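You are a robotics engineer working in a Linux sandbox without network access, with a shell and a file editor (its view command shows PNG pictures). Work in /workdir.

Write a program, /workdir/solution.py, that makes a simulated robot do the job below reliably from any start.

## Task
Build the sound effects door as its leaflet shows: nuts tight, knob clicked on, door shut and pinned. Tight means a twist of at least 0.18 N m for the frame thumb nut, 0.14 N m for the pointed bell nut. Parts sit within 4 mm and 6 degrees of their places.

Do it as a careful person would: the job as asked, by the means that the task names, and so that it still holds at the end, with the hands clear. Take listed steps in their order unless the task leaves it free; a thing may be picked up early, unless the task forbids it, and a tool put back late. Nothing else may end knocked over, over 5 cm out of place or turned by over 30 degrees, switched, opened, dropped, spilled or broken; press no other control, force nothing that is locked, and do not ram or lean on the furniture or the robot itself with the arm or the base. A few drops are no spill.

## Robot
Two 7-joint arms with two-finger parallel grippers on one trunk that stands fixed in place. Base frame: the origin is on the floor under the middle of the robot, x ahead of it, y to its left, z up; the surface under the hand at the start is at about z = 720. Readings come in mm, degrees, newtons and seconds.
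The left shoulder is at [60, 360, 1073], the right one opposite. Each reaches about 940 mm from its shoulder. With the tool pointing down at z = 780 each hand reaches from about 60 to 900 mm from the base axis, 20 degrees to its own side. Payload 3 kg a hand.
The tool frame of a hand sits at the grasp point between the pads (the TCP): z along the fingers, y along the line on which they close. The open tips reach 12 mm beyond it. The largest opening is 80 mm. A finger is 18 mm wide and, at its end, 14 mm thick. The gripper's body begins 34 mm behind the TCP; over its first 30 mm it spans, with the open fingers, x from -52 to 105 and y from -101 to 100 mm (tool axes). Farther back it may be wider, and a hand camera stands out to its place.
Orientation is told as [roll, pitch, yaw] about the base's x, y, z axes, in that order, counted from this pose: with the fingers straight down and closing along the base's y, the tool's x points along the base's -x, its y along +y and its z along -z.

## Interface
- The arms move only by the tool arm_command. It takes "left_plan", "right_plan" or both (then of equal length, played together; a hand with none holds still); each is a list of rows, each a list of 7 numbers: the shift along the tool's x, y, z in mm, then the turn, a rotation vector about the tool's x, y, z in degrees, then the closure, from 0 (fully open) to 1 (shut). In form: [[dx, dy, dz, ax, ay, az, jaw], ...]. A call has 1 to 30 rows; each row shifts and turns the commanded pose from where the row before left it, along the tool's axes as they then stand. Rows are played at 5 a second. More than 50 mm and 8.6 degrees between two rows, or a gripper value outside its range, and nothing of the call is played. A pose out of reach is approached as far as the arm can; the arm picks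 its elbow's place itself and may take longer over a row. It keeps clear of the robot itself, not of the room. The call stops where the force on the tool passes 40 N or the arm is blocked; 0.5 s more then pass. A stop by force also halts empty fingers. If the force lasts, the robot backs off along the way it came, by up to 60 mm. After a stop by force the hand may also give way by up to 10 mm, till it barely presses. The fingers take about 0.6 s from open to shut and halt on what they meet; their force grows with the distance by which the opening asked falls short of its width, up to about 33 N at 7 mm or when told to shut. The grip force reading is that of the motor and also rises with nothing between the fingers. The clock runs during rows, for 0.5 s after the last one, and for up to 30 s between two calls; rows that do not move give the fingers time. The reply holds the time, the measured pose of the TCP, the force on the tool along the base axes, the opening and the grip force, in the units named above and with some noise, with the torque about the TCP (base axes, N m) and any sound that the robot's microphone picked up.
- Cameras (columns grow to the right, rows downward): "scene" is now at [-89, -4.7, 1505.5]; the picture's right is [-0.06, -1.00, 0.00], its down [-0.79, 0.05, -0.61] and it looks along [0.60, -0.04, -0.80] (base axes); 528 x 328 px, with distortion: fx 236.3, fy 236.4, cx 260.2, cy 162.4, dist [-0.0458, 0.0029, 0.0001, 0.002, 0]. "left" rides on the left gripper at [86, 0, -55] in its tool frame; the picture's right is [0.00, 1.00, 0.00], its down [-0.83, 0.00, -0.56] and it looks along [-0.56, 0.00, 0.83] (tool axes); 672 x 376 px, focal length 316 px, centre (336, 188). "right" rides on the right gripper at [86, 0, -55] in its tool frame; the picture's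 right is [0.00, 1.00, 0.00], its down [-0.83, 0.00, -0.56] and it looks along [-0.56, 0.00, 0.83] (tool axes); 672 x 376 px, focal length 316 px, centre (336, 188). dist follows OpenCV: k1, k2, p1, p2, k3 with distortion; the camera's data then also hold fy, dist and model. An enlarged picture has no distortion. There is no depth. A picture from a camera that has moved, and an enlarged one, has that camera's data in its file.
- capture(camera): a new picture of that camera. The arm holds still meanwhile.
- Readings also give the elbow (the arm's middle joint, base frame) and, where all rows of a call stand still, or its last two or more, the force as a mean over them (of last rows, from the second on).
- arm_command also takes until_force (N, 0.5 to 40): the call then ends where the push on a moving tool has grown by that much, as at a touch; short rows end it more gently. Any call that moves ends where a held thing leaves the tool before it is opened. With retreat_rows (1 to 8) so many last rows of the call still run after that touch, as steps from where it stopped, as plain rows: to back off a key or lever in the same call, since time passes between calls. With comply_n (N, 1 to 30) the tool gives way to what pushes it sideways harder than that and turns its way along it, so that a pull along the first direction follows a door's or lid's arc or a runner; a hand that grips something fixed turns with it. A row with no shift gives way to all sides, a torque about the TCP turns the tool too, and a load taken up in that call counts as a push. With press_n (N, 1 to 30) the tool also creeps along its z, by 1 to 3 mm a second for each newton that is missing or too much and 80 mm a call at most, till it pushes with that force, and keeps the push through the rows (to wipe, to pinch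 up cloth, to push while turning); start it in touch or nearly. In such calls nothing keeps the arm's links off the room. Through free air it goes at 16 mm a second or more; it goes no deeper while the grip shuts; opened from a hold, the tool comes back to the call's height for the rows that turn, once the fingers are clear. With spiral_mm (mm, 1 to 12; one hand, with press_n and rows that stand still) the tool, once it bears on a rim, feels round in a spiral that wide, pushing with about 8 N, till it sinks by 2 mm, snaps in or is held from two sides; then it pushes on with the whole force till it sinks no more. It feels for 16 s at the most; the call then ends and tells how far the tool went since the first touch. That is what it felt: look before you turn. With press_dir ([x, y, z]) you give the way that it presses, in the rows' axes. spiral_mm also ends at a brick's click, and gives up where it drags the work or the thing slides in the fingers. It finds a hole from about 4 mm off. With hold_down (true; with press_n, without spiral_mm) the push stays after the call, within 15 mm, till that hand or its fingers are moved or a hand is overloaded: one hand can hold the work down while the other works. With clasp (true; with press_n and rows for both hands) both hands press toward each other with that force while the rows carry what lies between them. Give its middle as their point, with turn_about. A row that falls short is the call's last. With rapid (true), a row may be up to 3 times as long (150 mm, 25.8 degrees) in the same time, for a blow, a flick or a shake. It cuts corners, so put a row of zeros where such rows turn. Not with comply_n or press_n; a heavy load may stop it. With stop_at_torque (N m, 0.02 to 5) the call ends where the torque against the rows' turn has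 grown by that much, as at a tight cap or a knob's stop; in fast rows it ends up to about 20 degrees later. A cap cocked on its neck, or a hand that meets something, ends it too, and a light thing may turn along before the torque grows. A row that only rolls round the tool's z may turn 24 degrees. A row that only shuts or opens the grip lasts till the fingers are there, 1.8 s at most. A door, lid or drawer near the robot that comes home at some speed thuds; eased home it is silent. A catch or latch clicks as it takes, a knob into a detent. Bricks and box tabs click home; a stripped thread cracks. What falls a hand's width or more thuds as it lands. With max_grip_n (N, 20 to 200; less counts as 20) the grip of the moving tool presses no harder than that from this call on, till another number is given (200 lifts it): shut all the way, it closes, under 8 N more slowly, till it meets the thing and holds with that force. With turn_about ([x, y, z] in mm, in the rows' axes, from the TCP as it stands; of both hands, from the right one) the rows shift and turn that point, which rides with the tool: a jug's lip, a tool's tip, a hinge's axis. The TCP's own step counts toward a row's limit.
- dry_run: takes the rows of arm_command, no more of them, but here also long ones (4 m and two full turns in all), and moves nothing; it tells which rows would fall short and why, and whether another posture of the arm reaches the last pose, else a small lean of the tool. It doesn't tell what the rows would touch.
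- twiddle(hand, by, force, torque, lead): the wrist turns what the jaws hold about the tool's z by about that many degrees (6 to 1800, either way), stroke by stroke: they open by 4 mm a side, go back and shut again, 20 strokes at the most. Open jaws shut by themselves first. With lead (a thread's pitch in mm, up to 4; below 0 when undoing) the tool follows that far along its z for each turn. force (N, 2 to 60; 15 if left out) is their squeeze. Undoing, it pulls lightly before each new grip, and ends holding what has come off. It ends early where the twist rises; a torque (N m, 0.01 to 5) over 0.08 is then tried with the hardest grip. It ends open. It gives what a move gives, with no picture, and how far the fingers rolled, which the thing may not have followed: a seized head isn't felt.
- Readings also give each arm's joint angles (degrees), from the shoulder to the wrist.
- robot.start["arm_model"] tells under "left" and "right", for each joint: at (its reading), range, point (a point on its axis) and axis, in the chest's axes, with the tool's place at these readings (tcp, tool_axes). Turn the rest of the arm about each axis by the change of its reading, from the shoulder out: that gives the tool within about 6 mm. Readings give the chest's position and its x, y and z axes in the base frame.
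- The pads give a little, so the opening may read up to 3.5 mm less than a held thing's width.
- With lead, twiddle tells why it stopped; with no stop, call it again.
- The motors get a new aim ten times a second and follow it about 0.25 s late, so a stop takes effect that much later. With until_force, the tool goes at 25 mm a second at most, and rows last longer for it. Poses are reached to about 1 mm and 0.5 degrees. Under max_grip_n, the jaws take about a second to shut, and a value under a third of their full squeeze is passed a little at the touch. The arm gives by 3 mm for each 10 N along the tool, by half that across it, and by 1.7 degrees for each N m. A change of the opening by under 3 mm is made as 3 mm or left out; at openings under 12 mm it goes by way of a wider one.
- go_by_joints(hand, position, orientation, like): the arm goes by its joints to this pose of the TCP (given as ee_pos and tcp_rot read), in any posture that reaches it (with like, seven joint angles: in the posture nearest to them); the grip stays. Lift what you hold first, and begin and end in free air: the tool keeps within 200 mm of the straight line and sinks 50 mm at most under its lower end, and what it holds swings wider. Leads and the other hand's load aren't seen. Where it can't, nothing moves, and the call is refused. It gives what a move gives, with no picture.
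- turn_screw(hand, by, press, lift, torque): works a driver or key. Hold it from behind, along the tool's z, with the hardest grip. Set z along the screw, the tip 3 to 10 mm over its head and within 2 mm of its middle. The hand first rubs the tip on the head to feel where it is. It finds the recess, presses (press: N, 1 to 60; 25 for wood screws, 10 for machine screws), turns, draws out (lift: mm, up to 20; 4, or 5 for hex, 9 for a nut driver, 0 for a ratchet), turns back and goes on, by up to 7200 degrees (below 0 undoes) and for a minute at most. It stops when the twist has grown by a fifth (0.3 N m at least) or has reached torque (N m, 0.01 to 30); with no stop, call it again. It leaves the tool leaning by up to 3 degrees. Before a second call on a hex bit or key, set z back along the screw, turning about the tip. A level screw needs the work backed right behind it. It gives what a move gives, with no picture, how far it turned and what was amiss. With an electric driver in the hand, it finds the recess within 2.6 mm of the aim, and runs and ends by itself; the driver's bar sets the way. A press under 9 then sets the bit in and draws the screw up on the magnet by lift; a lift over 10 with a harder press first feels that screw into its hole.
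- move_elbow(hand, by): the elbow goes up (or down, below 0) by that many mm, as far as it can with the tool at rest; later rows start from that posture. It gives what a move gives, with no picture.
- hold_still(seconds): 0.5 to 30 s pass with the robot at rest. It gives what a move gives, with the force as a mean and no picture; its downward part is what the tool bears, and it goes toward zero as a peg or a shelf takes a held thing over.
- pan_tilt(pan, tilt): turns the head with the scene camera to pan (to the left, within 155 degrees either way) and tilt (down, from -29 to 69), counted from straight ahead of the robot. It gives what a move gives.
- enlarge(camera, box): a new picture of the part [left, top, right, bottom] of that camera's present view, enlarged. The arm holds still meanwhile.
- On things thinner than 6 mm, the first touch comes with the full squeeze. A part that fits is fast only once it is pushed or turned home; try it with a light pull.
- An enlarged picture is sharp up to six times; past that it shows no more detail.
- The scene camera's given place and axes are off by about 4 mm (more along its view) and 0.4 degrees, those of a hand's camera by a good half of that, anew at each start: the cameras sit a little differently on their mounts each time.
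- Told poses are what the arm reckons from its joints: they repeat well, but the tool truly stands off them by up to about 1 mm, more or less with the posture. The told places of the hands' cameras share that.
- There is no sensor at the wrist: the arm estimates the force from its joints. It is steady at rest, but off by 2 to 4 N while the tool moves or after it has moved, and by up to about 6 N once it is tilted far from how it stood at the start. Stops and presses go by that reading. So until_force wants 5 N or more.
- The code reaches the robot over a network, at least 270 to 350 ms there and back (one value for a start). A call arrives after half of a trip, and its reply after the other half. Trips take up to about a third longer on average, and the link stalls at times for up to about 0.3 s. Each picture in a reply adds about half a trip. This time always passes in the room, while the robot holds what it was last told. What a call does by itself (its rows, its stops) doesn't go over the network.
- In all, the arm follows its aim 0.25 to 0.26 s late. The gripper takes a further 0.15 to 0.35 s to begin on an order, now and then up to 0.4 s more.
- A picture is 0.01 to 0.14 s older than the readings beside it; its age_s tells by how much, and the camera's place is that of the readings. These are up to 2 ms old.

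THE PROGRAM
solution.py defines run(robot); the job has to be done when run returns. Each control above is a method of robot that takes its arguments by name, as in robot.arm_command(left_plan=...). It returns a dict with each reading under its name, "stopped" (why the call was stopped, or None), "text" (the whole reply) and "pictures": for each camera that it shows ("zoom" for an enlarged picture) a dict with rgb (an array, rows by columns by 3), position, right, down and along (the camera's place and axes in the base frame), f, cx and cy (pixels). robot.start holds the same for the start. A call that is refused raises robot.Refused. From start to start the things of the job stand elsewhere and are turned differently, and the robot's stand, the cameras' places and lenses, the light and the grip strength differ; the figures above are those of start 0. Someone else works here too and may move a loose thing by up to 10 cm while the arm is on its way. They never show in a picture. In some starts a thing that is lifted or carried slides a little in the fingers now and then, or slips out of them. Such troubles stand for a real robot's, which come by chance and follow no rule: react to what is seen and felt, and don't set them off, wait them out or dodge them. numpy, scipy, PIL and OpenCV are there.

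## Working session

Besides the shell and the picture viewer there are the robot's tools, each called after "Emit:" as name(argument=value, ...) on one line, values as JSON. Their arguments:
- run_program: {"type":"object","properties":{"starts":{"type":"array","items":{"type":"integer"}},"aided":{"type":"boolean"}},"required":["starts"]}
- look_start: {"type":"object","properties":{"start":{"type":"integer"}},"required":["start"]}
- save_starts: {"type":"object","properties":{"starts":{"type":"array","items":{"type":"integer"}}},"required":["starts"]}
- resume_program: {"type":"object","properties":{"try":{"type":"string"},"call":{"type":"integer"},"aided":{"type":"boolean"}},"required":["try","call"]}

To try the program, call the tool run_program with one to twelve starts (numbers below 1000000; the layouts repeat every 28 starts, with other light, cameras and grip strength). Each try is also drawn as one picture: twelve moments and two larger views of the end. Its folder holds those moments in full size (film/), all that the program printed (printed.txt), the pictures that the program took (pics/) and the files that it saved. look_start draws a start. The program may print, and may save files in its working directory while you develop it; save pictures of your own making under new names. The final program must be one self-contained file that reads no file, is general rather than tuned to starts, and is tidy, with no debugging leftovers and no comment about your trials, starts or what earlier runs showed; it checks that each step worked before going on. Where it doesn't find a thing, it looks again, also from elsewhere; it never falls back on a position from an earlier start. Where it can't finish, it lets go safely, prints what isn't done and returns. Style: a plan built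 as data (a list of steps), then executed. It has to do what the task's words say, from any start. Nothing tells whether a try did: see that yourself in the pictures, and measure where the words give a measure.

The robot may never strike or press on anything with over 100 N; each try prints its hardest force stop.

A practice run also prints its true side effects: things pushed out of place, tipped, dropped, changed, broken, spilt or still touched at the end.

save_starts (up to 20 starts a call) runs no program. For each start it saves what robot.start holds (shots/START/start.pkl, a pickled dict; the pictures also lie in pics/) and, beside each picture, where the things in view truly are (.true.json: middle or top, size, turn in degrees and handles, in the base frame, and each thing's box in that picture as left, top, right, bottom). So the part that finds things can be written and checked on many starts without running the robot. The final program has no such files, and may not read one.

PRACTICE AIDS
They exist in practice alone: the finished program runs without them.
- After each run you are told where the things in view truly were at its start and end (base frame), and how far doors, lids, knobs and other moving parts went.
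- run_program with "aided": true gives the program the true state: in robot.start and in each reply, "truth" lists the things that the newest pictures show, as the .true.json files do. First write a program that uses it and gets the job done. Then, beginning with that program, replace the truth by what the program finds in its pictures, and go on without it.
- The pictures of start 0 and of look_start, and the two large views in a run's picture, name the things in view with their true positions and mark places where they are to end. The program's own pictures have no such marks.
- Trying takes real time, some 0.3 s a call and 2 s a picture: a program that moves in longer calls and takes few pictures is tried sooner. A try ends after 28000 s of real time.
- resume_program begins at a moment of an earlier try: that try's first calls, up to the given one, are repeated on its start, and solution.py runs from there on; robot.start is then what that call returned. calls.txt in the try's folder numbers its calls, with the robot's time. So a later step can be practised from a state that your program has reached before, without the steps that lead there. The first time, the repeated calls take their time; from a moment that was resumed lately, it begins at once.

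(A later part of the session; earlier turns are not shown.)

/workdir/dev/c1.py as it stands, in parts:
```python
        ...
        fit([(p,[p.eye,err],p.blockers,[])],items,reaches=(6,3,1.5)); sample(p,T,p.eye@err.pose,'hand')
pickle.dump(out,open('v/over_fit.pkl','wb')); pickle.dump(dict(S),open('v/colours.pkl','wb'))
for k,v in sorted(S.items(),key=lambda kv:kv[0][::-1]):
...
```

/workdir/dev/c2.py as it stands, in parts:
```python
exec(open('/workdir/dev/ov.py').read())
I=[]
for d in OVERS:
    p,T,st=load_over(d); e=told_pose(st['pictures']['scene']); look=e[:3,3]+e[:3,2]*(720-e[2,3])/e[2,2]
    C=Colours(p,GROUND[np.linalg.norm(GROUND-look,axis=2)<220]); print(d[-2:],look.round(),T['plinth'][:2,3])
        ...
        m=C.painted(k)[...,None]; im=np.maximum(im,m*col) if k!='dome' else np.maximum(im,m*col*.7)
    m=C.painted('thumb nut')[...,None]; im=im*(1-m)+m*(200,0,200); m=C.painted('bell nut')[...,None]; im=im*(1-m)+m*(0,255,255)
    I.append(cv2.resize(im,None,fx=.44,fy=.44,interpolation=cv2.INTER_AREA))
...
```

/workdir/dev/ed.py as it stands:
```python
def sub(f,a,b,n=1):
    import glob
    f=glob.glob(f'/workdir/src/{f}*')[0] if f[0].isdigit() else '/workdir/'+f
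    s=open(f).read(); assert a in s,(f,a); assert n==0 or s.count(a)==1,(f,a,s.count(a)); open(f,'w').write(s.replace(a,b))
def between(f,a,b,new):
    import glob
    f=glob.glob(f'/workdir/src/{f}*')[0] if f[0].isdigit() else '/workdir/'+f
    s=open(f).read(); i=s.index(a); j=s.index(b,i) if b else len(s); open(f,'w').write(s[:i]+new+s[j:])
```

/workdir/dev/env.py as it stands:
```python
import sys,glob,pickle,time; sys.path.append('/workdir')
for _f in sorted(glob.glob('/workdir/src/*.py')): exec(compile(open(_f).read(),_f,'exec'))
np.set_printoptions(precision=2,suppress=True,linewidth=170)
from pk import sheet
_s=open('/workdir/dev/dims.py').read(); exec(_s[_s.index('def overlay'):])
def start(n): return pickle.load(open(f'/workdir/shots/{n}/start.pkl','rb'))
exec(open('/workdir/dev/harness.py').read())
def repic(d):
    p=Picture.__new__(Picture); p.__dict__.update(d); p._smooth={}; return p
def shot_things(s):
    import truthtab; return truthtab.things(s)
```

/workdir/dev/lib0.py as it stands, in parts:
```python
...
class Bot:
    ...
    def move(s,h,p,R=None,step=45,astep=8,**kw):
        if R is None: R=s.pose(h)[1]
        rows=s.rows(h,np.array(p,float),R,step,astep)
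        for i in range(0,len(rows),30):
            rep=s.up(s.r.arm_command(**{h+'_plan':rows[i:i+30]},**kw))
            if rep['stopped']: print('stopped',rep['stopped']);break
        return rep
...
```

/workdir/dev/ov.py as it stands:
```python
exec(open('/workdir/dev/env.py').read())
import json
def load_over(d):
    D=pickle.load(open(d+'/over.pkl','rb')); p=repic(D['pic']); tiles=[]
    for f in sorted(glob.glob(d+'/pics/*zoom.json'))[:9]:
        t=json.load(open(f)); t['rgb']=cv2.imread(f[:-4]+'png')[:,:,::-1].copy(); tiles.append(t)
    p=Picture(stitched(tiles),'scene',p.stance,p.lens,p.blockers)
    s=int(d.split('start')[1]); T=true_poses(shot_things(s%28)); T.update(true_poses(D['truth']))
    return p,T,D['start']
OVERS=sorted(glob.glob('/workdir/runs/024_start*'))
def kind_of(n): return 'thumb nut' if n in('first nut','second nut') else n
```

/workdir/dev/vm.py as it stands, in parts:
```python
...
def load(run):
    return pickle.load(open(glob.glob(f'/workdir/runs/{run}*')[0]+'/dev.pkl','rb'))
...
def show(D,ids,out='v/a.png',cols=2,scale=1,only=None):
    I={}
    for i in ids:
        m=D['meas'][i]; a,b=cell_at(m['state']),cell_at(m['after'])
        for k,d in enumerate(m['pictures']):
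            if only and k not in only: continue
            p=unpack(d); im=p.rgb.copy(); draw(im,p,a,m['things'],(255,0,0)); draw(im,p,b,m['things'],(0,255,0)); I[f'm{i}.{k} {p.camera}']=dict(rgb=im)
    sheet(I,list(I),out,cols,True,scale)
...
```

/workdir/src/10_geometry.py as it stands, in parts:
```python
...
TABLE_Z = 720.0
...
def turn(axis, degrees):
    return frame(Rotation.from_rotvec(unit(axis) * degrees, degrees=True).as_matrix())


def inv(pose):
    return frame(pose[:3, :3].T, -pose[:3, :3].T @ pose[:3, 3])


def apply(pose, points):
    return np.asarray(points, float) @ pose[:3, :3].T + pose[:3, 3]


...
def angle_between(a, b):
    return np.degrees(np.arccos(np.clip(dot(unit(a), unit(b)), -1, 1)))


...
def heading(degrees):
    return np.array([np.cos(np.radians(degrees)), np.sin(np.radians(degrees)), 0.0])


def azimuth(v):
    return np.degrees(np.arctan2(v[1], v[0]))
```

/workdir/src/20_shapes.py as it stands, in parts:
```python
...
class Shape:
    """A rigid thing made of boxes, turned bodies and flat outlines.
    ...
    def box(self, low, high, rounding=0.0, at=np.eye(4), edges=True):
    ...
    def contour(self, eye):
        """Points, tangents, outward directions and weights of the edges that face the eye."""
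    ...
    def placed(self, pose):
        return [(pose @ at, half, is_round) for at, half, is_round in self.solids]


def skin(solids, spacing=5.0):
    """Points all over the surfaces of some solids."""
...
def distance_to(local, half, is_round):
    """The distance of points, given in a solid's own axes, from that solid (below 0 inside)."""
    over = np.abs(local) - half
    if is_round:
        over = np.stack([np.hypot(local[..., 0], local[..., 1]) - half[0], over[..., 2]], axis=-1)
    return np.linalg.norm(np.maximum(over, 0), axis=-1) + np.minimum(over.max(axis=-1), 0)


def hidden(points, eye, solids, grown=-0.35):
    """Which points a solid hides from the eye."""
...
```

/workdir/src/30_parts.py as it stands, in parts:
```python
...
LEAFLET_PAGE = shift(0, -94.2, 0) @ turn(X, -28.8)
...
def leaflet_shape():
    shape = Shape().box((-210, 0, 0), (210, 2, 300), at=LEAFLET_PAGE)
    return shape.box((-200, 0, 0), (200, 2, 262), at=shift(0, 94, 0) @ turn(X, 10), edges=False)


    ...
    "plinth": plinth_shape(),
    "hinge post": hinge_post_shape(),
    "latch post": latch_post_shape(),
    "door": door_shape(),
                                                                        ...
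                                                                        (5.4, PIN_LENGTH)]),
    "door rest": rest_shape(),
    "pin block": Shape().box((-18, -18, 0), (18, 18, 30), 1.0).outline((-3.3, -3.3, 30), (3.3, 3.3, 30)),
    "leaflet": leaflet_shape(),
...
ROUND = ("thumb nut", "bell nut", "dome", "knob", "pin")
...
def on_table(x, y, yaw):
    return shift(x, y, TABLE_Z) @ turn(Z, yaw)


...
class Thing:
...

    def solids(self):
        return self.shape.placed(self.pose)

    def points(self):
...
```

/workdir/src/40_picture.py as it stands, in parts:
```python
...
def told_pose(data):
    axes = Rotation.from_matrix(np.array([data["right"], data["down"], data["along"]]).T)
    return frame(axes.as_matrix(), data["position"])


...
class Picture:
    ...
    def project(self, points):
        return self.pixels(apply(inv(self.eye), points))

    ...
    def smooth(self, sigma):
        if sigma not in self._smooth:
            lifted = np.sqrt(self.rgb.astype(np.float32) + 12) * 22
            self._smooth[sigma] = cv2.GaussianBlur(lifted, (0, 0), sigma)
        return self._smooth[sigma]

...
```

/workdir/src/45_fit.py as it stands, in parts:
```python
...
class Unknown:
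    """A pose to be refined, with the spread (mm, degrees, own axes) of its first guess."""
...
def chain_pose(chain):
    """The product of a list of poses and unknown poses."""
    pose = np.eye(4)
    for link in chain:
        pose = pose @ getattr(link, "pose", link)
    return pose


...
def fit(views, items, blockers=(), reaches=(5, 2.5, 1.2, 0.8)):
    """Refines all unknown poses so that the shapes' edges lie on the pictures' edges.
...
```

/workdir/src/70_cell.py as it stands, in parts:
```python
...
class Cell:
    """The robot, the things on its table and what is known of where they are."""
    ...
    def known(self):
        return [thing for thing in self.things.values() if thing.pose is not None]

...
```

View /workdir/v/a.png

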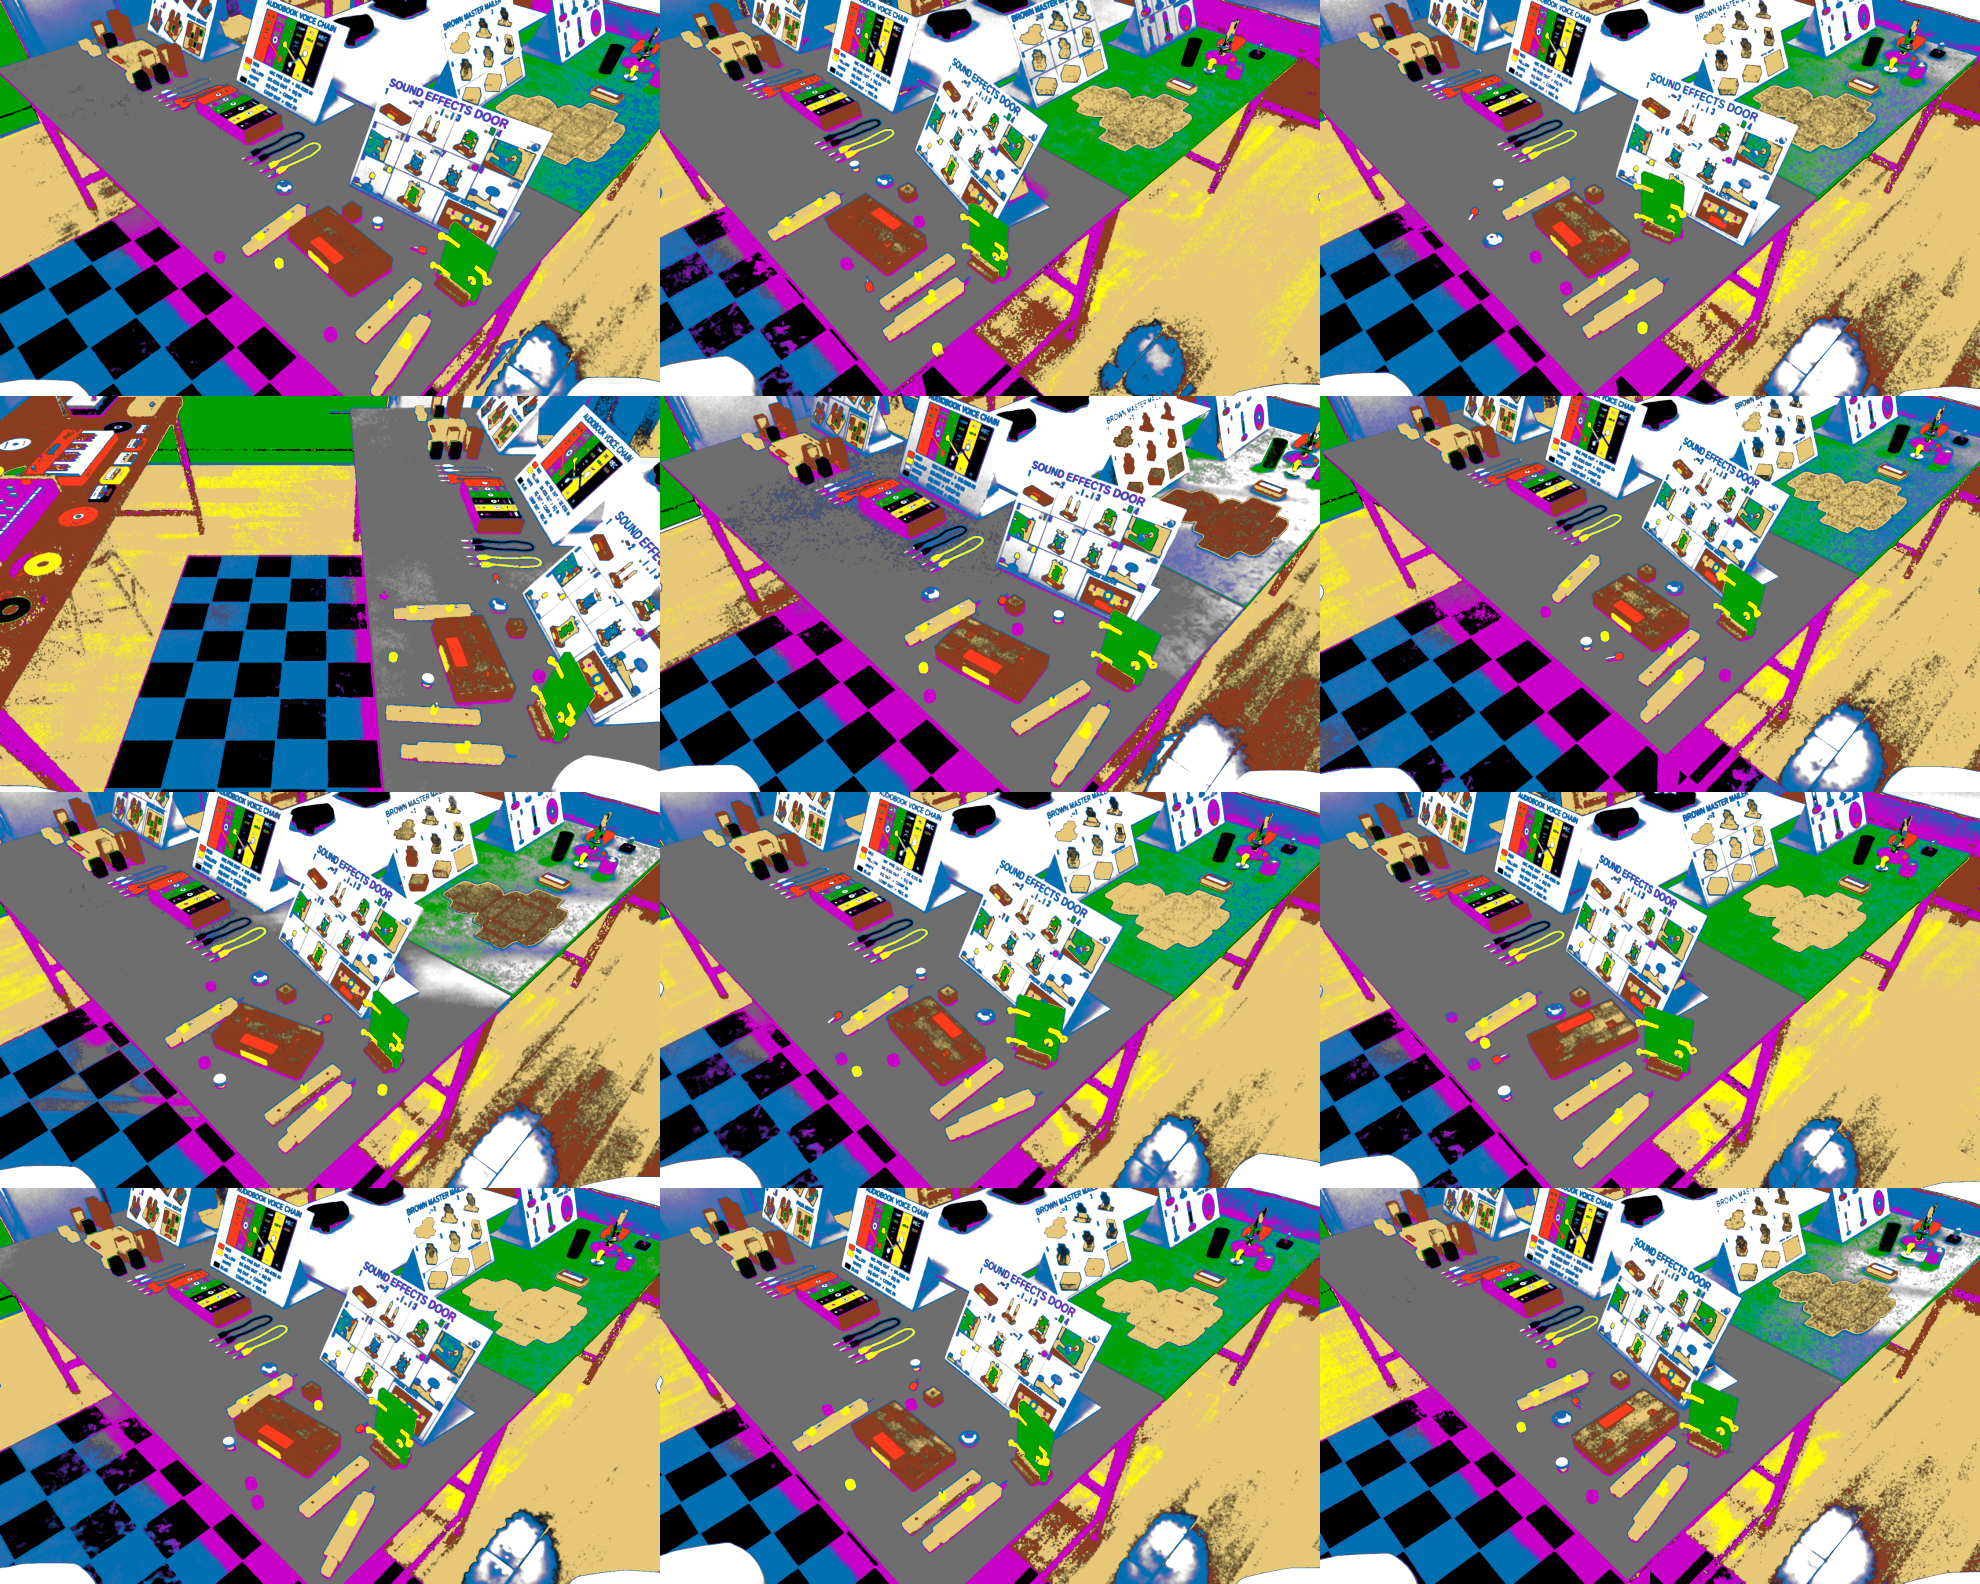

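```bash
cd /workdir && cat > src/47_find.py <<'EOF'


# ---------------------------------------------------------------- finding things by colour and outline

ANY = (-999, 999)
TEAK, BEECH = (ANY, (0, 59), (0.2, 9)), (ANY, (55, 86), (0.22, 9))
PAINTS = {  # ranges of lightness, hue and saturation, all counted from the table's own colour
    "table": ((-0.7, 0.3), ANY, (-1, 0.045)),
    "plain": ((-0.8, 9), ANY, (-1, 0.22)),
    "leaflet": ((0.1, 9), ANY, (0.03, 0.2)),
    "plinth": TEAK, "door rest": TEAK, "pin block": TEAK,
    "hinge post": BEECH, "latch post": BEECH, "lintel": BEECH,
    "door": (ANY, (68, 175), (0.18, 9)),
    "bell nut": (ANY, (68, 90), (0.5, 9)),
    "pin": (ANY, (-15, 25), (0.4, 9)),
    "thumb nut": ((-9, -0.4), ANY, (-1, 0.2)),
    "knob": ((0.15, 9), ANY, (0.03, 0.2)),
    "dome": ((-0.8, 9), (0, 110), (0.03, 0.2)),
}


def ground(middle, radius, spacing):
    """Points of the table's plane within a circle."""
    ticks = np.arange(-radius, radius + 1, spacing)
    x, y = (axis.ravel() for axis in np.meshgrid(ticks, ticks))
    return np.c_[x + middle[0], y + middle[1], 0 * x + TABLE_Z][np.hypot(x, y) <= radius]


class Search:
    """Looks for things that rest on the table in one picture. The given points lie mostly on the bare table."""

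    def __init__(self, picture, bare):
        self.picture, self.maps = picture, {}
        logs = np.log(cv2.GaussianBlur(picture.rgb.astype(np.float32), (0, 0), 1.2) + 6)
        tints = np.dstack([logs.mean(axis=2), logs[..., 0] - logs[..., 1], logs[..., 1] - logs[..., 2]])
        bare = bare[~hidden(bare, picture.eye[:3, 3], picture.blockers)]
        samples = np.array([self.read(tint, bare, np.nan) for tint in tints.transpose(2, 0, 1)]).T
        samples = np.vstack([samples[np.isfinite(samples[:, 0])], [[4.8, 0.03, 0.05]] * 20])
        for _ in range(2):
            off_colour = np.hypot(*(samples - np.median(samples, axis=0)).T[1:])
            samples = samples[np.argsort(off_colour)[:len(samples) * 2 // 3]]
        light, red, yellow = (tints - np.median(samples, axis=0)).transpose(2, 0, 1)
        self.measures = light, np.degrees(np.arctan2(yellow, red)), np.hypot(red, yellow)

    def read(self, image, points, beyond):
        """The image's values where the points show."""
        return self.lookup(image, apply(inv(self.picture.eye), points), beyond)

    def lookup(self, image, local, beyond):
        pixels = np.where(local[..., 2:] > 20, self.picture.pixels(local), -1).astype(np.float32)
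        rows = np.resize(pixels, (pixels.size // 2048 + 1, 1024, 2))
        values = cv2.remap(image.astype(np.float32, copy=False), rows, None, cv2.INTER_NEAREST, borderValue=beyond)
        return values.ravel()[:pixels.size // 2].reshape(pixels.shape[:-1])

    def painted(self, kind):
        """For each pixel, from 0 to 1, how well it matches the paint of this kind of thing."""
        if kind not in self.maps:
            margins = [np.minimum(measure - low, high - measure) / softness
                       for measure, (low, high), softness in zip(self.measures, PAINTS[kind], (0.2, 6, 0.03))]
            self.maps[kind] = np.clip(np.min(margins, axis=0) + 0.5, 0, 1).astype(np.float32)
        return self.maps[kind]

    def guesses(self, thing, rest, middle, radius, solids):
        """The spots at which a thing would best cover its paint and leave none round it, and their spacing."""
        inside, around = thing.stencil(rest)
        size = np.linalg.norm(around, axis=1).max()
        spacing = float(np.clip(size / 8, 3, 14))
        yaws = np.zeros(1) if thing.stands_round(rest) else np.arange(0, 360, np.degrees(spacing / size) * 1.3)
        paint, to_eye, eye = self.painted(thing.kind), inv(self.picture.eye), self.picture.eye[:3, 3]
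        places = ground(middle, radius, spacing)
        centres = places + inside[:, 2].mean() * Z
        to_paint = self.read(cv2.distanceTransform(np.uint8(paint < 0.7), cv2.DIST_L2, 3), centres, 0)
        near = to_paint * np.linalg.norm(centres - eye, axis=1) / self.picture.f < np.linalg.norm(inside.mean(axis=0)[:2]) + size / 3
        places = places[near][~hidden(centres[near], eye, solids)]
        local, scores = apply(to_eye, places)[:, None].astype(np.float32), []
        for yaw in yaws:
            turned = (to_eye @ turn(Z, yaw))[:3, :3].T.astype(np.float32)
            scores.append(self.lookup(paint, local + np.float32(inside) @ turned, 0.3).mean(axis=1)
                          - 0.7 * self.lookup(paint, local + np.float32(around) @ turned, 0.3).mean(axis=1))
        scores, spots = np.array(scores), []
        least = max(0.2, scores.max(initial=0) - 0.35)
        while len(spots) < 14 and scores.max(initial=0) > least:
            k, i = np.unravel_index(scores.argmax(), scores.shape)
            spots.append(on_table(*places[i, :2], yaws[k]))
            alike = np.abs((yaws - yaws[k] + 180) % 360 - 180) < 25
            scores[np.ix_(alike, np.linalg.norm(places - places[i], axis=1) < max(size / 4, 10))] = 0
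        return spots, spacing

    def judge(self, thing, rest, spot, spacing, solids):
        """The pose that a guess refines to, and from 0 to 1 how well the picture bears it out."""
        size = np.linalg.norm(thing.stencil(rest)[1], axis=1).max()
        chain = [Unknown(spot, (2 * spacing, 2 * spacing, 1, 0.1, 0.1, np.degrees(3 * spacing / size))), rest]
        view = (self.picture, [self.picture.eye], self.picture.blockers, [])
        share, = fit([view], [(thing.shape, chain)], solids, np.maximum(np.multiply((1, 0.5, 0.25, 0), spacing), 1.2))
        inside = apply(chain[0].pose, thing.stencil(rest)[0])
        paint = self.read(self.painted(thing.kind), inside, np.nan)
        paint = paint[np.isfinite(paint) & ~hidden(inside, self.picture.eye[:3, 3], solids + self.picture.blockers)]
        return share * np.sqrt(paint.sum() / max(len(paint), len(inside) / 3)), chain_pose(chain)

    def find(self, thing, rests, middle, radius, others):
        """The best of the places within a circle at which the thing is seen: its score, pose and rest."""
        solids, found = [solid for other in others for solid in other.solids()], [(0.0, None, None)]
        for rest in rests:
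            spots, spacing = self.guesses(thing, rest, middle, radius, solids)
            for spot in spots:
                score, pose = self.judge(thing, rest, spot, spacing, solids)
                if not any(overlaps(apply(pose, thing.skin[::3]), solid) for solid in solids):
                    found.append((score, pose, rest))
        self.found = sorted(found, key=lambda case: -case[0])
        return max(found, key=lambda case: case[0])


def overlaps(points, solid):
    pose, half, is_round = solid
    return distance_to(apply(inv(pose), points), half, is_round).min() < -3
EOF
python3 - <<'EOF'
exec(open('/workdir/dev/ed.py').read())
sub('30','''    def solids(self):
        return self.shape.placed(self.pose)
''','''    def stands_round(self, rest):
        return self.kind in ROUND and abs(rest[2, 2]) > 0.99

    def stencil(self, rest):
        """Points within its painted body and points on the table round it, as it rests on a spot."""
        body = [(at, np.maximum(half - 1.5, 0.1), is_round) for at, half, is_round in self.shape.solids
                if half[0] > 5]
        inside = apply(rest, skin(body[:1] if self.kind == "leaflet" else body, 3.0 + 9 * (len(self.skin) > 900)))
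        inside = inside[np.random.default_rng(0).permutation(len(inside))[:60]]
        outward = np.array([heading(side) for side in range(0, 360, 15)])
        outline = apply(rest, self.skin) * (1, 1, 0)
        rim = outline[np.argmax(outline @ outward.T, axis=0)] + 8 * outward
        lengths = np.r_[0, np.cumsum(np.linalg.norm(np.roll(rim, -1, axis=0) - rim, axis=1))]
        around = [np.interp(np.linspace(0, lengths[-1], 25)[:-1], lengths, [*axis, axis[0]]) for axis in rim.T]
        return inside, np.transpose(around)

    def solids(self):
        return self.shape.placed(self.pose)
''')
EOF
cat > dev/c3.py <<'EOF'
exec(open('/workdir/dev/ov.py').read())
FIT=pickle.load(open('v/over_fit.pkl','rb'))
ORDER=['plinth','door','leaflet','door rest','hinge post','latch post','lintel','pin block','first nut','second nut','bell nut','pin','knob','dome']
for d in OVERS:
    if sys.argv[1:] and d[-2:] not in sys.argv[1:]: continue
    p,T,st=load_over(d); e=told_pose(st['pictures']['scene']); look=e[:3,3]+e[:3,2]*(720-e[2,3])/e[2,2]
    t0=time.process_time(); S=Search(p,ground(look,220,6)); c=Cell(type('F',(),dict(start=st))); out=[]
    for n in ORDER:
        t=c[n]; t1=time.process_time()
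        sc,pose,rest=S.find(t,[t.rest],look+(100,0,0),600,c.known())
        if pose is None: out.append(f'{n[:5]} NONE'); continue
        t.pose=pose
        tr=[T[m] for m in T if kind_of(m)==t.kind]
        err=min([np.linalg.norm(P[:2,3]-pose[:2,3]) for P in tr],default=-1)
        ang=min([angle_between(P[:3,2 if t.kind in ROUND or 'post' in n else 0],pose[:3,2 if t.kind in ROUND or 'post' in n else 0]) for P in tr],default=0)
        if n in('lintel','door rest'): ang=min(ang,180-ang)
        if n=='pin block': ang=0
        other=[s for s,P,_ in S.found if P is not None and (np.linalg.norm(P[:2,3]-pose[:2,3])>10 or (n in('plinth','door','pin') and angle_between(P[:3,0]+P[:3,2],pose[:3,0]+pose[:3,2])>20))]
        out.append(f'{n[:5]} {sc:.2f}/{max(other,default=0):.2f}'+(f' BAD {err:.0f} {ang:.0f}' if err>22 or ang>5 else '')+(f' {time.process_time()-t1:.0f}s' if time.process_time()-t1>2.5 else ''))
    print(d[-2:],' | '.join(out),'%.0fs'%(time.process_time()-t0),flush=True)
EOF
python3 dev/c3.py
```

```text
28 plint 0.66/0.63 | door 0.48/0.39 BAD 15 13 | leafl 0.38/0.29 BAD 490 63 | door  0.42/0.38 BAD 783 89 | hinge 0.63/0.56 | latch 0.94/0.67 | linte 0.98/0.58 | pin b 0.61/0.49 3s | first 0.99/0.99 | secon 0.99/0.42 | bell  1.00/0.57 | pin 0.85/0.67 | knob 0.51/0.49 BAD 141 0 | dome 0.79/0.35 16s
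29 plint 1.00/0.61 | door 0.16/0.13 BAD 462 13 | leafl 0.36/0.31 BAD 169 11 | door  0.40/0.37 BAD 273 87 | hinge 0.95/0.71 | latch 0.97/0.61 | linte 0.96/0.53 | pin b 0.97/0.48 4s | first 1.00/0.92 | secon 0.92/0.56 | bell  0.93/0.64 | pin 0.92/0.64 | knob 0.56/0.52 BAD 238 0 | dome 0.61/0.48 BAD 474 0 17s
30 plint 0.57/0.51 BAD 23 0 | door 0.58/0.36 BAD 12 8 | leafl 0.35/0.30 BAD 517 54 | door  0.54/0.51 BAD 128 11 | hinge 0.98/0.65 | latch 0.90/0.55 | linte 0.97/0.53 | pin b 0.98/0.58 3s | first 0.99/0.99 | secon 0.99/0.52 | bell  1.00/0.56 | pin 0.87/0.56 | knob 0.59/0.56 BAD 386 0 | dome 0.78/0.48 15s
36 plint 0.37/0.36 BAD 15 177 | door 0.54/0.51 BAD 27 163 | leafl 0.37/0.33 BAD 394 176 | door  0.62/0.52 BAD 722 88 | hinge 0.82/0.60 | latch 0.80/0.58 | linte 0.88/0.61 | pin b 0.99/0.37 3s | first 0.97/0.66 | secon 0.68/0.62 BAD 295 0 | bell  0.98/0.57 | pin 0.78/0.59 | knob 0.84/0.58 | dome 0.49/0.43 BAD 365 0 15s
38 plint 0.96/0.62 | door 0.54/0.50 BAD 12 7 | leafl 0.37/0.31 BAD 262 145 | door  0.62/0.59 | hinge 0.95/0.66 | latch 0.94/0.56 | linte 0.97/0.64 | pin b 0.99/0.25 4s | first 0.99/0.96 | secon 0.96/0.48 | bell  1.00/0.54 | pin 0.89/0.62 | knob 0.59/0.47 BAD 409 0 | dome 0.42/0.37 17s
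40 plint 0.47/0.39 BAD 21 180 | door 0.49/0.22 BAD 21 11 | leafl 0.35/0.32 | door  0.52/0.50 BAD 748 88 | hinge 0.95/0.69 | latch 0.96/0.59 | linte 0.96/0.62 | pin b 0.98/0.00 | first 1.00/0.99 | secon 0.99/0.59 | bell  0.99/0.56 | pin 0.76/0.64 BAD 5 8 | knob 0.83/0.54 | dome 0.45/0.38 BAD 507 0 13s
42 plint 0.97/0.65 | door 0.16/0.14 BAD 383 16 | leafl 0.37/0.37 BAD 239 175 | door  0.50/0.42 | hinge 0.77/0.66 | latch 0.95/0.61 | linte 0.94/0.54 | pin b 0.98/0.00 3s | first 0.99/0.98 | secon 0.98/0.39 | bell  0.99/0.54 | pin 0.85/0.61 BAD 6 7 | knob 0.85/0.58 | dome 0.84/0.60 17s
44 plint 1.00/0.60 | door 0.48/0.17 BAD 20 15 | leafl 0.44/0.24 BAD 451 41 | door  0.44/0.41 BAD 746 54 | hinge 0.96/0.62 | latch 0.90/0.47 | linte 0.97/0.56 | pin b 0.96/0.00 3s | first 0.97/0.96 | secon 0.96/0.56 | bell  0.99/0.55 | pin 0.81/0.59 | knob 0.58/0.56 BAD 343 0 | dome 0.77/0.39 16s
49 plint 0.80/0.45 | door 0.19/0.14 BAD 447 13 | leafl 0.36/0.36 | door  0.56/0.54 BAD 765 70 | hinge 0.84/0.64 | latch 0.77/0.60 | linte 0.88/0.54 | pin b 0.97/0.00 3s | first 0.89/0.56 | secon 0.56/0.40 BAD 27 0 | bell  0.89/0.50 | pin 0.78/0.64 3s | knob 0.81/0.60 | dome 0.61/0.48 BAD 509 0 18s
51 plint 0.93/0.54 | door 0.49/0.17 BAD 20 10 | leafl 0.37/0.31 BAD 261 172 | door  0.35/0.32 BAD 300 6 | hinge 0.56/0.48 BAD 353 177 | latch 0.96/0.59 | linte 0.54/0.54 BAD 311 1 | pin b NONE | first 1.00/1.00 | secon 1.00/0.48 | bell  0.93/0.70 | pin 0.86/0.64 3s | knob 0.69/0.54 BAD 490 0 | dome 0.44/0.43 BAD 469 0 21s
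52 plint 0.97/0.52 | door 0.50/0.22 BAD 4 6 | leafl 0.40/0.31 BAD 458 89 | door  0.53/0.47 BAD 810 74 | hinge 0.96/0.59 | latch 0.94/0.60 | linte 0.96/0.55 | pin b 0.95/0.34 4s | first 0.98/0.98 | secon 0.98/0.46 | bell  1.00/0.57 | pin 0.92/0.65 3s | knob 0.54/0.52 BAD 316 0 | dome 0.79/0.46 22s
55 plint 0.94/0.60 | door 0.15/0.13 BAD 460 10 | leafl 0.45/0.31 BAD 222 171 | door  0.57/0.54 BAD 784 56 | hinge 0.96/0.67 | latch 0.93/0.66 | linte 0.95/0.60 | pin b 0.94/0.00 4s | first 0.99/0.96 | secon 0.96/0.64 | bell  0.99/0.59 | pin 0.80/0.71 | knob 0.67/0.57 BAD 666 0 | dome 0.47/0.44 19s
```

```bash
cd /workdir && python3 - <<'EOF'
exec(open('/workdir/dev/ed.py').read())
between('47','    def guesses(','def overlaps','''    @functools.cached_property
    def edge_distances(self):
        """For each of eight directions, how far every pixel is from an edge that runs about that way."""
        slopes = [cv2.Sobel(self.picture.smooth(1.0), cv2.CV_32F, *order) for order in ((1, 0), (0, 1))]
        strongest = np.hypot(*slopes).argmax(axis=2)[..., None]
        across, down = (np.take_along_axis(slope, strongest, 2)[..., 0] for slope in slopes)
        edges, bins = cv2.Canny(np.int16(across), np.int16(down), 16, 34, L2gradient=True) > 0, np.arctan2(down, across) * 8 / np.pi
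        return [cv2.distanceTransform(np.uint8(~(edges & (np.abs((bins - k + 4) % 8 - 4) < 0.9))), cv2.DIST_L2, 3)
                for k in range(8)]

    def colour_scores(self, stencil, kind, places, yaw):
        """How well a thing at each place would cover its paint, with the bare table round it."""
        to_eye, paint = inv(self.picture.eye), self.painted(kind)
        local = np.float32(apply(to_eye, places))[:, None]
        inside, around = (local + np.float32(points @ (to_eye @ turn(Z, yaw))[:3, :3].T) for points in stencil)
        return (self.lookup(paint, inside, 0.4).mean(axis=1)
                + 0.3 * self.lookup(self.painted("table") - paint, around, 0).mean(axis=1))

    def outline_scores(self, shape, pose, moves, tolerance, solids):
        """How near to the picture's edges the shape's edges would lie after each move."""
        eye = self.picture.eye
        points, tangents, _ = shape.contour(apply(inv(pose), eye[:3, 3]))
        few = slice(None, None, len(points) // 160 + 1)
        points, ahead = apply(pose, points[few]), apply(pose, points[few] + tangents[few])
        seen = ~hidden(points, eye[:3, 3], shape.placed(pose) + solids)
        points, run = points[seen], self.picture.project(ahead[seen]) - self.picture.project(points[seen])
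        bins = np.rint(np.arctan2(run[:, 0], -run[:, 1]) * 8 / np.pi) % 8
        local, reach = np.float32(apply(inv(eye), points + moves[:, None])), tolerance * self.picture.f
        misses = [self.lookup(self.edge_distances[k], local[:, bins == k], np.nan) * local[:, bins == k, 2] / reach
                  for k in range(8)]
        return np.nan_to_num(np.maximum(1 - np.hstack(misses), 0), nan=0.4).sum(axis=1) / max(len(points), 30)

    def guesses(self, thing, rest, middle, radius, solids):
        """The likeliest spots of a thing, first by its paint and then by its outline, and how coarse they are."""
        stencil, eye = thing.stencil(rest), self.picture.eye[:3, 3]
        size = np.linalg.norm(stencil[1], axis=1).max()
        spacing = max(size / 9, 3.0)
        yaws = np.zeros(1) if thing.stands_round(rest) else np.arange(0, 360, 6 if size > 60 else 10)
        places = ground(middle, radius, spacing)
        centres = places + stencil[0][:, 2].mean() * Z
        to_paint = self.read(cv2.distanceTransform(np.uint8(self.painted(thing.kind) < 0.7), cv2.DIST_L2, 3), centres, 0)
        near = to_paint * np.linalg.norm(centres - eye, axis=1) / self.picture.f < size / 2
        places = places[near][~hidden(centres[near], eye, solids)]
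        scores, spots = np.array([self.colour_scores(stencil, thing.kind, places, yaw) for yaw in yaws]), []
        least, moves = max(0.45, scores.max(initial=0) - 0.35), ground((0, 0), 3.5 * spacing, spacing / 2) - TABLE_Z * Z
        for _ in range(6):
            if scores.max(initial=0) <= least:
                break
            place = places[scores.max(axis=0).argmax()]
            close = np.linalg.norm(places - place, axis=1) < 3.2 * spacing
            by_yaw, cases = scores[:, close].max(axis=1), []
            for yaw in yaws[by_yaw > by_yaw.max() - 0.25]:
                both = (self.colour_scores(stencil, thing.kind, place + moves, yaw) / 2 + self.outline_scores(
                    thing.shape, on_table(*place[:2], yaw) @ rest, moves, spacing * 0.8, solids))
                cases.append((both.max(), on_table(*(place + moves[both.argmax()])[:2], yaw)))
            spots += sorted(cases, key=lambda case: -case[0])[:3]
            scores[:, close] = 0
        return [spot for _, spot in sorted(spots, key=lambda case: -case[0])[:7]], spacing

    def judge(self, thing, rest, spot, spacing, solids):
        """The pose that a guess refines to, and from 0 to 1 how well the picture bears it out."""
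        chain = [Unknown(spot, (spacing, spacing, 1, 0.1, 0.1, 8)), rest]
        view = (self.picture, [self.picture.eye], self.picture.blockers, [])
        share, = fit([view], [(thing.shape, chain)], solids, np.maximum(np.multiply((0.6, 0.3, 0.15, 0), spacing), 1.2))
        inside = apply(chain[0].pose, thing.stencil(rest)[0])
        paint = self.read(self.painted(thing.kind), inside, np.nan)
        paint = paint[np.isfinite(paint) & ~hidden(inside, self.picture.eye[:3, 3], solids + self.picture.blockers)]
        return share * min(1.0, 0.25 + paint.sum() / max(len(paint), len(inside) / 3)), chain_pose(chain)

    def find(self, thing, rests, middle, radius, others):
        """The best of the places within a circle at which the thing is seen: its score, pose and rest."""
        solids, found = [solid for other in others for solid in other.solids()], [(0.0, None, None)]
        for rest in rests:
            spots, spacing = self.guesses(thing, rest, middle, radius, solids)
            for spot in spots:
                score, pose = self.judge(thing, rest, spot, spacing, solids)
                if not any(overlaps(apply(pose, thing.skin[::3]), solid) for solid in solids):
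                    found.append((score, pose, rest))
        self.found = sorted(found, key=lambda case: -case[0])
        return max(found, key=lambda case: case[0])


''')
sub('30','''shape = Shape().box((-210, 0, 0), (210, 2, 300), at=LEAFLET_PAGE)''','''shape = Shape().box((-210, 0, 0), (210, 2, 300), at=LEAFLET_PAGE)''')
EOF
python3 dev/c3.py
```

```text
28 plint 1.00/0.00 3s | door 0.92/0.54 4s | leafl 0.38/0.35 BAD 415 61 | door  0.45/0.00 BAD 803 80 3s | hinge 0.97/0.62 | latch 0.95/0.65 | linte 0.99/0.62 | pin b 1.00/0.00 6s | first 0.99/0.99 | secon 0.99/0.32 | bell  1.00/0.59 | pin 0.87/0.69 3s | knob 0.94/0.55 | dome 0.91/0.35 28s
29 plint 1.00/0.00 3s | door 0.18/0.15 BAD 462 171 3s | leafl 0.66/0.53 | door  0.60/0.41 BAD 24 0 3s | hinge 0.96/0.71 | latch 0.97/0.69 | linte 0.99/0.60 3s | pin b 0.99/0.00 6s | first 1.00/0.92 | secon 0.92/0.25 | bell  1.00/0.73 | pin 0.92/0.54 3s | knob 0.48/0.41 BAD 328 0 | dome 0.87/0.37 30s
30 plint 1.00/0.68 3s | door 0.86/0.52 3s | leafl 0.47/0.44 BAD 537 97 | door  0.60/0.59 BAD 27 1 3s | hinge 0.99/0.64 | latch 0.90/0.59 | linte 0.98/0.00 3s | pin b 0.99/0.65 6s | first 0.99/0.99 | secon 0.99/0.62 | bell  1.00/0.53 | pin 0.96/0.65 | knob 0.94/0.59 | dome 0.90/0.51 28s
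36 plint 0.77/0.00 3s | door 0.75/0.00 3s | leafl 0.43/0.41 BAD 252 133 | door  0.59/0.58 BAD 726 76 3s | hinge 0.86/0.61 | latch 0.81/0.58 3s | linte 0.90/0.58 4s | pin b 0.99/0.00 5s | first 0.99/0.44 | secon 0.44/0.44 BAD 75 0 | bell  1.00/0.65 | pin 0.84/0.70 3s | knob 0.94/0.61 | dome 0.78/0.49 30s
38 plint 0.99/0.28 3s | door 0.91/0.65 3s | leafl 0.49/0.44 BAD 88 179 | door  0.54/0.52 BAD 213 86 3s | hinge 0.96/0.67 | latch 0.94/0.63 | linte 0.99/0.54 | pin b 0.99/0.00 5s | first 0.97/0.96 | secon 0.96/0.56 | bell  1.00/0.49 | pin 1.00/0.84 3s | knob 0.57/0.47 BAD 414 0 | dome 0.78/0.45 27s
40 plint 0.96/0.57 | door 0.86/0.33 4s | leafl 0.82/0.38 | door  0.69/0.58 | hinge 0.96/0.63 | latch 0.97/0.69 | linte 0.99/0.49 | pin b 0.99/0.64 4s | first 0.99/0.98 | secon 0.98/0.35 | bell  1.00/0.62 | pin 0.83/0.56 | knob 0.93/0.60 | dome 0.87/0.38 23s
42 plint 1.00/0.67 3s | door 0.91/0.22 3s | leafl 0.53/0.52 BAD 114 1 | door  0.99/0.54 3s | hinge 0.99/0.66 | latch 0.95/0.63 3s | linte 0.98/0.69 3s | pin b 0.99/0.00 5s | first 0.99/0.96 | secon 0.96/0.54 | bell  1.00/0.62 | pin 0.90/0.59 BAD 5 7 3s | knob 0.96/0.60 | dome 0.93/0.43 29s
44 plint 1.00/0.00 3s | door 0.20/0.20 BAD 355 29 5s | leafl 0.57/0.52 3s | door  0.64/0.58 BAD 26 0 3s | hinge 0.98/0.62 | latch 0.90/0.60 | linte 0.98/0.66 4s | pin b 0.98/0.59 4s | first 1.00/0.97 | secon 0.97/0.38 | bell  1.00/0.62 | pin 0.84/0.69 3s | knob 0.89/0.46 | dome 0.89/0.40 31s
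49 plint 0.83/0.00 4s | door 0.35/0.33 BAD 444 106 6s | leafl 0.78/0.53 3s | door  0.62/0.57 BAD 34 1 3s | hinge 0.87/0.67 | latch 0.92/0.56 3s | linte 0.90/0.52 4s | pin b 0.99/0.61 6s | first 1.00/1.00 | secon 1.00/0.27 | bell  0.86/0.78 | pin 0.83/0.68 4s | knob 0.94/0.60 | dome 0.95/0.52 36s
51 plint 0.96/0.00 4s | door 0.94/0.28 4s | leafl 0.89/0.44 | door  0.99/0.65 3s | hinge 0.96/0.67 | latch 0.96/0.67 | linte 0.98/0.69 4s | pin b 1.00/0.00 6s | first 1.00/0.99 | secon 0.99/0.21 | bell  0.93/0.54 | pin 0.89/0.60 4s | knob 0.96/0.65 | dome 0.91/0.73 33s
52 plint 0.99/0.56 4s | door 0.28/0.23 BAD 383 146 5s | leafl 0.63/0.41 3s | door  0.59/0.57 BAD 809 75 4s | hinge 0.97/0.67 3s | latch 0.94/0.49 3s | linte 0.99/0.62 3s | pin b 0.99/0.00 5s | first 0.98/0.96 | secon 0.96/0.37 | bell  1.00/0.73 | pin 0.92/0.66 3s | knob 0.59/0.55 BAD 173 0 | dome 0.87/0.44 35s
55 plint 0.98/0.00 3s | door 0.29/0.27 BAD 469 109 4s | leafl 0.60/0.45 | door  0.66/0.54 3s | hinge 0.97/0.68 | latch 0.94/0.51 | linte 0.96/0.72 | pin b 1.00/0.55 4s | first 0.99/0.96 | secon 0.96/0.60 | bell  1.00/0.68 | pin 0.86/0.80 | knob 0.96/0.73 | dome 0.93/0.39 27s
```

```bash
cd /workdir && cat > dev/c4.py <<'EOF'
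exec(open('/workdir/dev/ov.py').read())
FIT=pickle.load(open('v/over_fit.pkl','rb'))
I=[]
for a in sys.argv[1:]:
    s,n=a.split(':'); d=[o for o in OVERS if o.endswith(s)][0]
    p,T,st=load_over(d); e=told_pose(st['pictures']['scene']); look=e[:3,3]+e[:3,2]*(720-e[2,3])/e[2,2]
    S=Search(p,ground(look,220,6)); c=Cell(type('F',(),dict(start=st))); t=c[n]
    T2,err=FIT[d]; D=p.stance@inv(err)@inv(p.stance)
    for m in T2:
        if m!=n and (n not in('door','leaflet') or m=='plinth'): c[m].pose=D@T2[m]
    sc,pose,rest=S.find(t,[t.rest],look+(100,0,0),600,c.known())
    tp=D@T2[n]; sp=tp@inv(t.rest); sten=t.stencil(t.rest); pl=np.array([[*sp[:2,3],720]])
    sol=[x for o in c.known() for x in o.solids()]
    print(a,'true colour',S.colour_scores(sten,t.kind,pl,azimuth(sp[:3,0])),'outline',S.outline_scores(t.shape,tp,np.zeros((1,3)),5,sol),'judge',S.judge(t,t.rest,on_table(*sp[:2,3],azimuth(sp[:3,0])),6,sol)[0],[(round(s,2),(P[:2,3]-tp[:2,3]).round()) for s,P,_ in S.found if P is not None])
    im=np.ascontiguousarray((p.rgb*(.6+.7*S.painted(t.kind)[...,None]))[:,:,::-1].clip(0,255).astype(np.uint8))
    for P,col in[(tp,(0,255,0))]+([(pose,(0,0,255))] if pose is not None else []):
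        pts=t.shape.contour(apply(inv(P),p.eye[:3,3]))[0]
        for q in p.project(apply(P,pts[::3])).round().astype(int): cv2.circle(im,tuple(q),0,col,1)
    m=p.project(t.skin.mean(0)@tp[:3,:3].T+tp[:3,3]).astype(int); r=260 if n=='leaflet' else 130 if n in('door','door rest') else 65
    im=cv2.getRectSubPix(im,(2*r,2*r),tuple(map(float,m))); I.append(cv2.resize(im,(520,520),interpolation=cv2.INTER_CUBIC))
while len(I)%3: I.append(I[0]*0)
cv2.imwrite('v/a.png',np.vstack([np.hstack(I[i:i+3]) for i in range(0,len(I),3)]))
EOF
python3 dev/c4.py 29:door 28:leaflet 38:leaflet '30:door rest' 29:knob '36:second nut'
```

```text
29:door true colour [0.97] outline [0.83] judge 0.9024569123579024 [(np.float64(0.18), array([ 390., -250.])), (np.float64(0.15), array([ 263., -286.])), (np.float64(0.14), array([ 311., -307.])), (np.float64(0.13), array([ 391., -201.])), (np.float64(0.12), array([ 398., -206.])), (np.float64(0.11), array([ 347., -259.])), (np.float64(0.11), array([ 347., -259.]))]
28:leaflet true colour [0.66] outline [0.76] judge 0.651398241519928 [(np.float64(0.38), array([286., 301.])), (np.float64(0.37), array([33., 66.])), (np.float64(0.33), array([ 78., 174.])), (np.float64(0.31), array([ 38., 139.])), (np.float64(0.31), array([ 38., 139.])), (np.float64(0.3), array([  9., 110.])), (np.float64(0.3), array([  9., 110.]))]
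38:leaflet true colour [0.59] outline [0.71] judge 0.5942035019946581 [(np.float64(0.49), array([-79.,  47.])), (np.float64(0.43), array([ 7., -7.])), (np.float64(0.43), array([ 7., -7.])), (np.float64(0.37), array([-140., -125.])), (np.float64(0.37), array([-140., -125.])), (np.float64(0.27), array([-147., -115.])), (np.float64(0.27), array([-147., -115.]))]
30:door rest true colour [0.6] outline [0.9] judge 0.9646697388632876 [(np.float64(0.6), array([-23.,  12.])), (np.float64(0.6), array([-23.,  12.])), (np.float64(0.55), array([-23.,  12.])), (np.float64(0.55), array([-23.,  12.])), (np.float64(0.5), array([496., 467.]))]
29:knob true colour [0.84] outline [0.74] judge 0.9105604887008667 [(np.float64(0.64), array([-125., -303.])), (np.float64(0.64), array([-125., -303.])), (np.float64(0.5), array([-113., -299.])), (np.float64(0.48), array([ -30., -242.])), (np.float64(0.46), array([  -2., -238.])), (np.float64(0.46), array([ -94., -297.]))]
36:second nut true colour [0.63] outline [0.28] judge 0.40624938862664356 [(np.float64(0.99), array([-4., 13.])), (np.float64(0.99), array([-5., 13.])), (np.float64(0.44), array([276., 404.])), (np.float64(0.44), array([276., 404.])), (np.float64(0.42), array([323., 400.])), (np.float64(0.25), array([304., 405.]))]
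```

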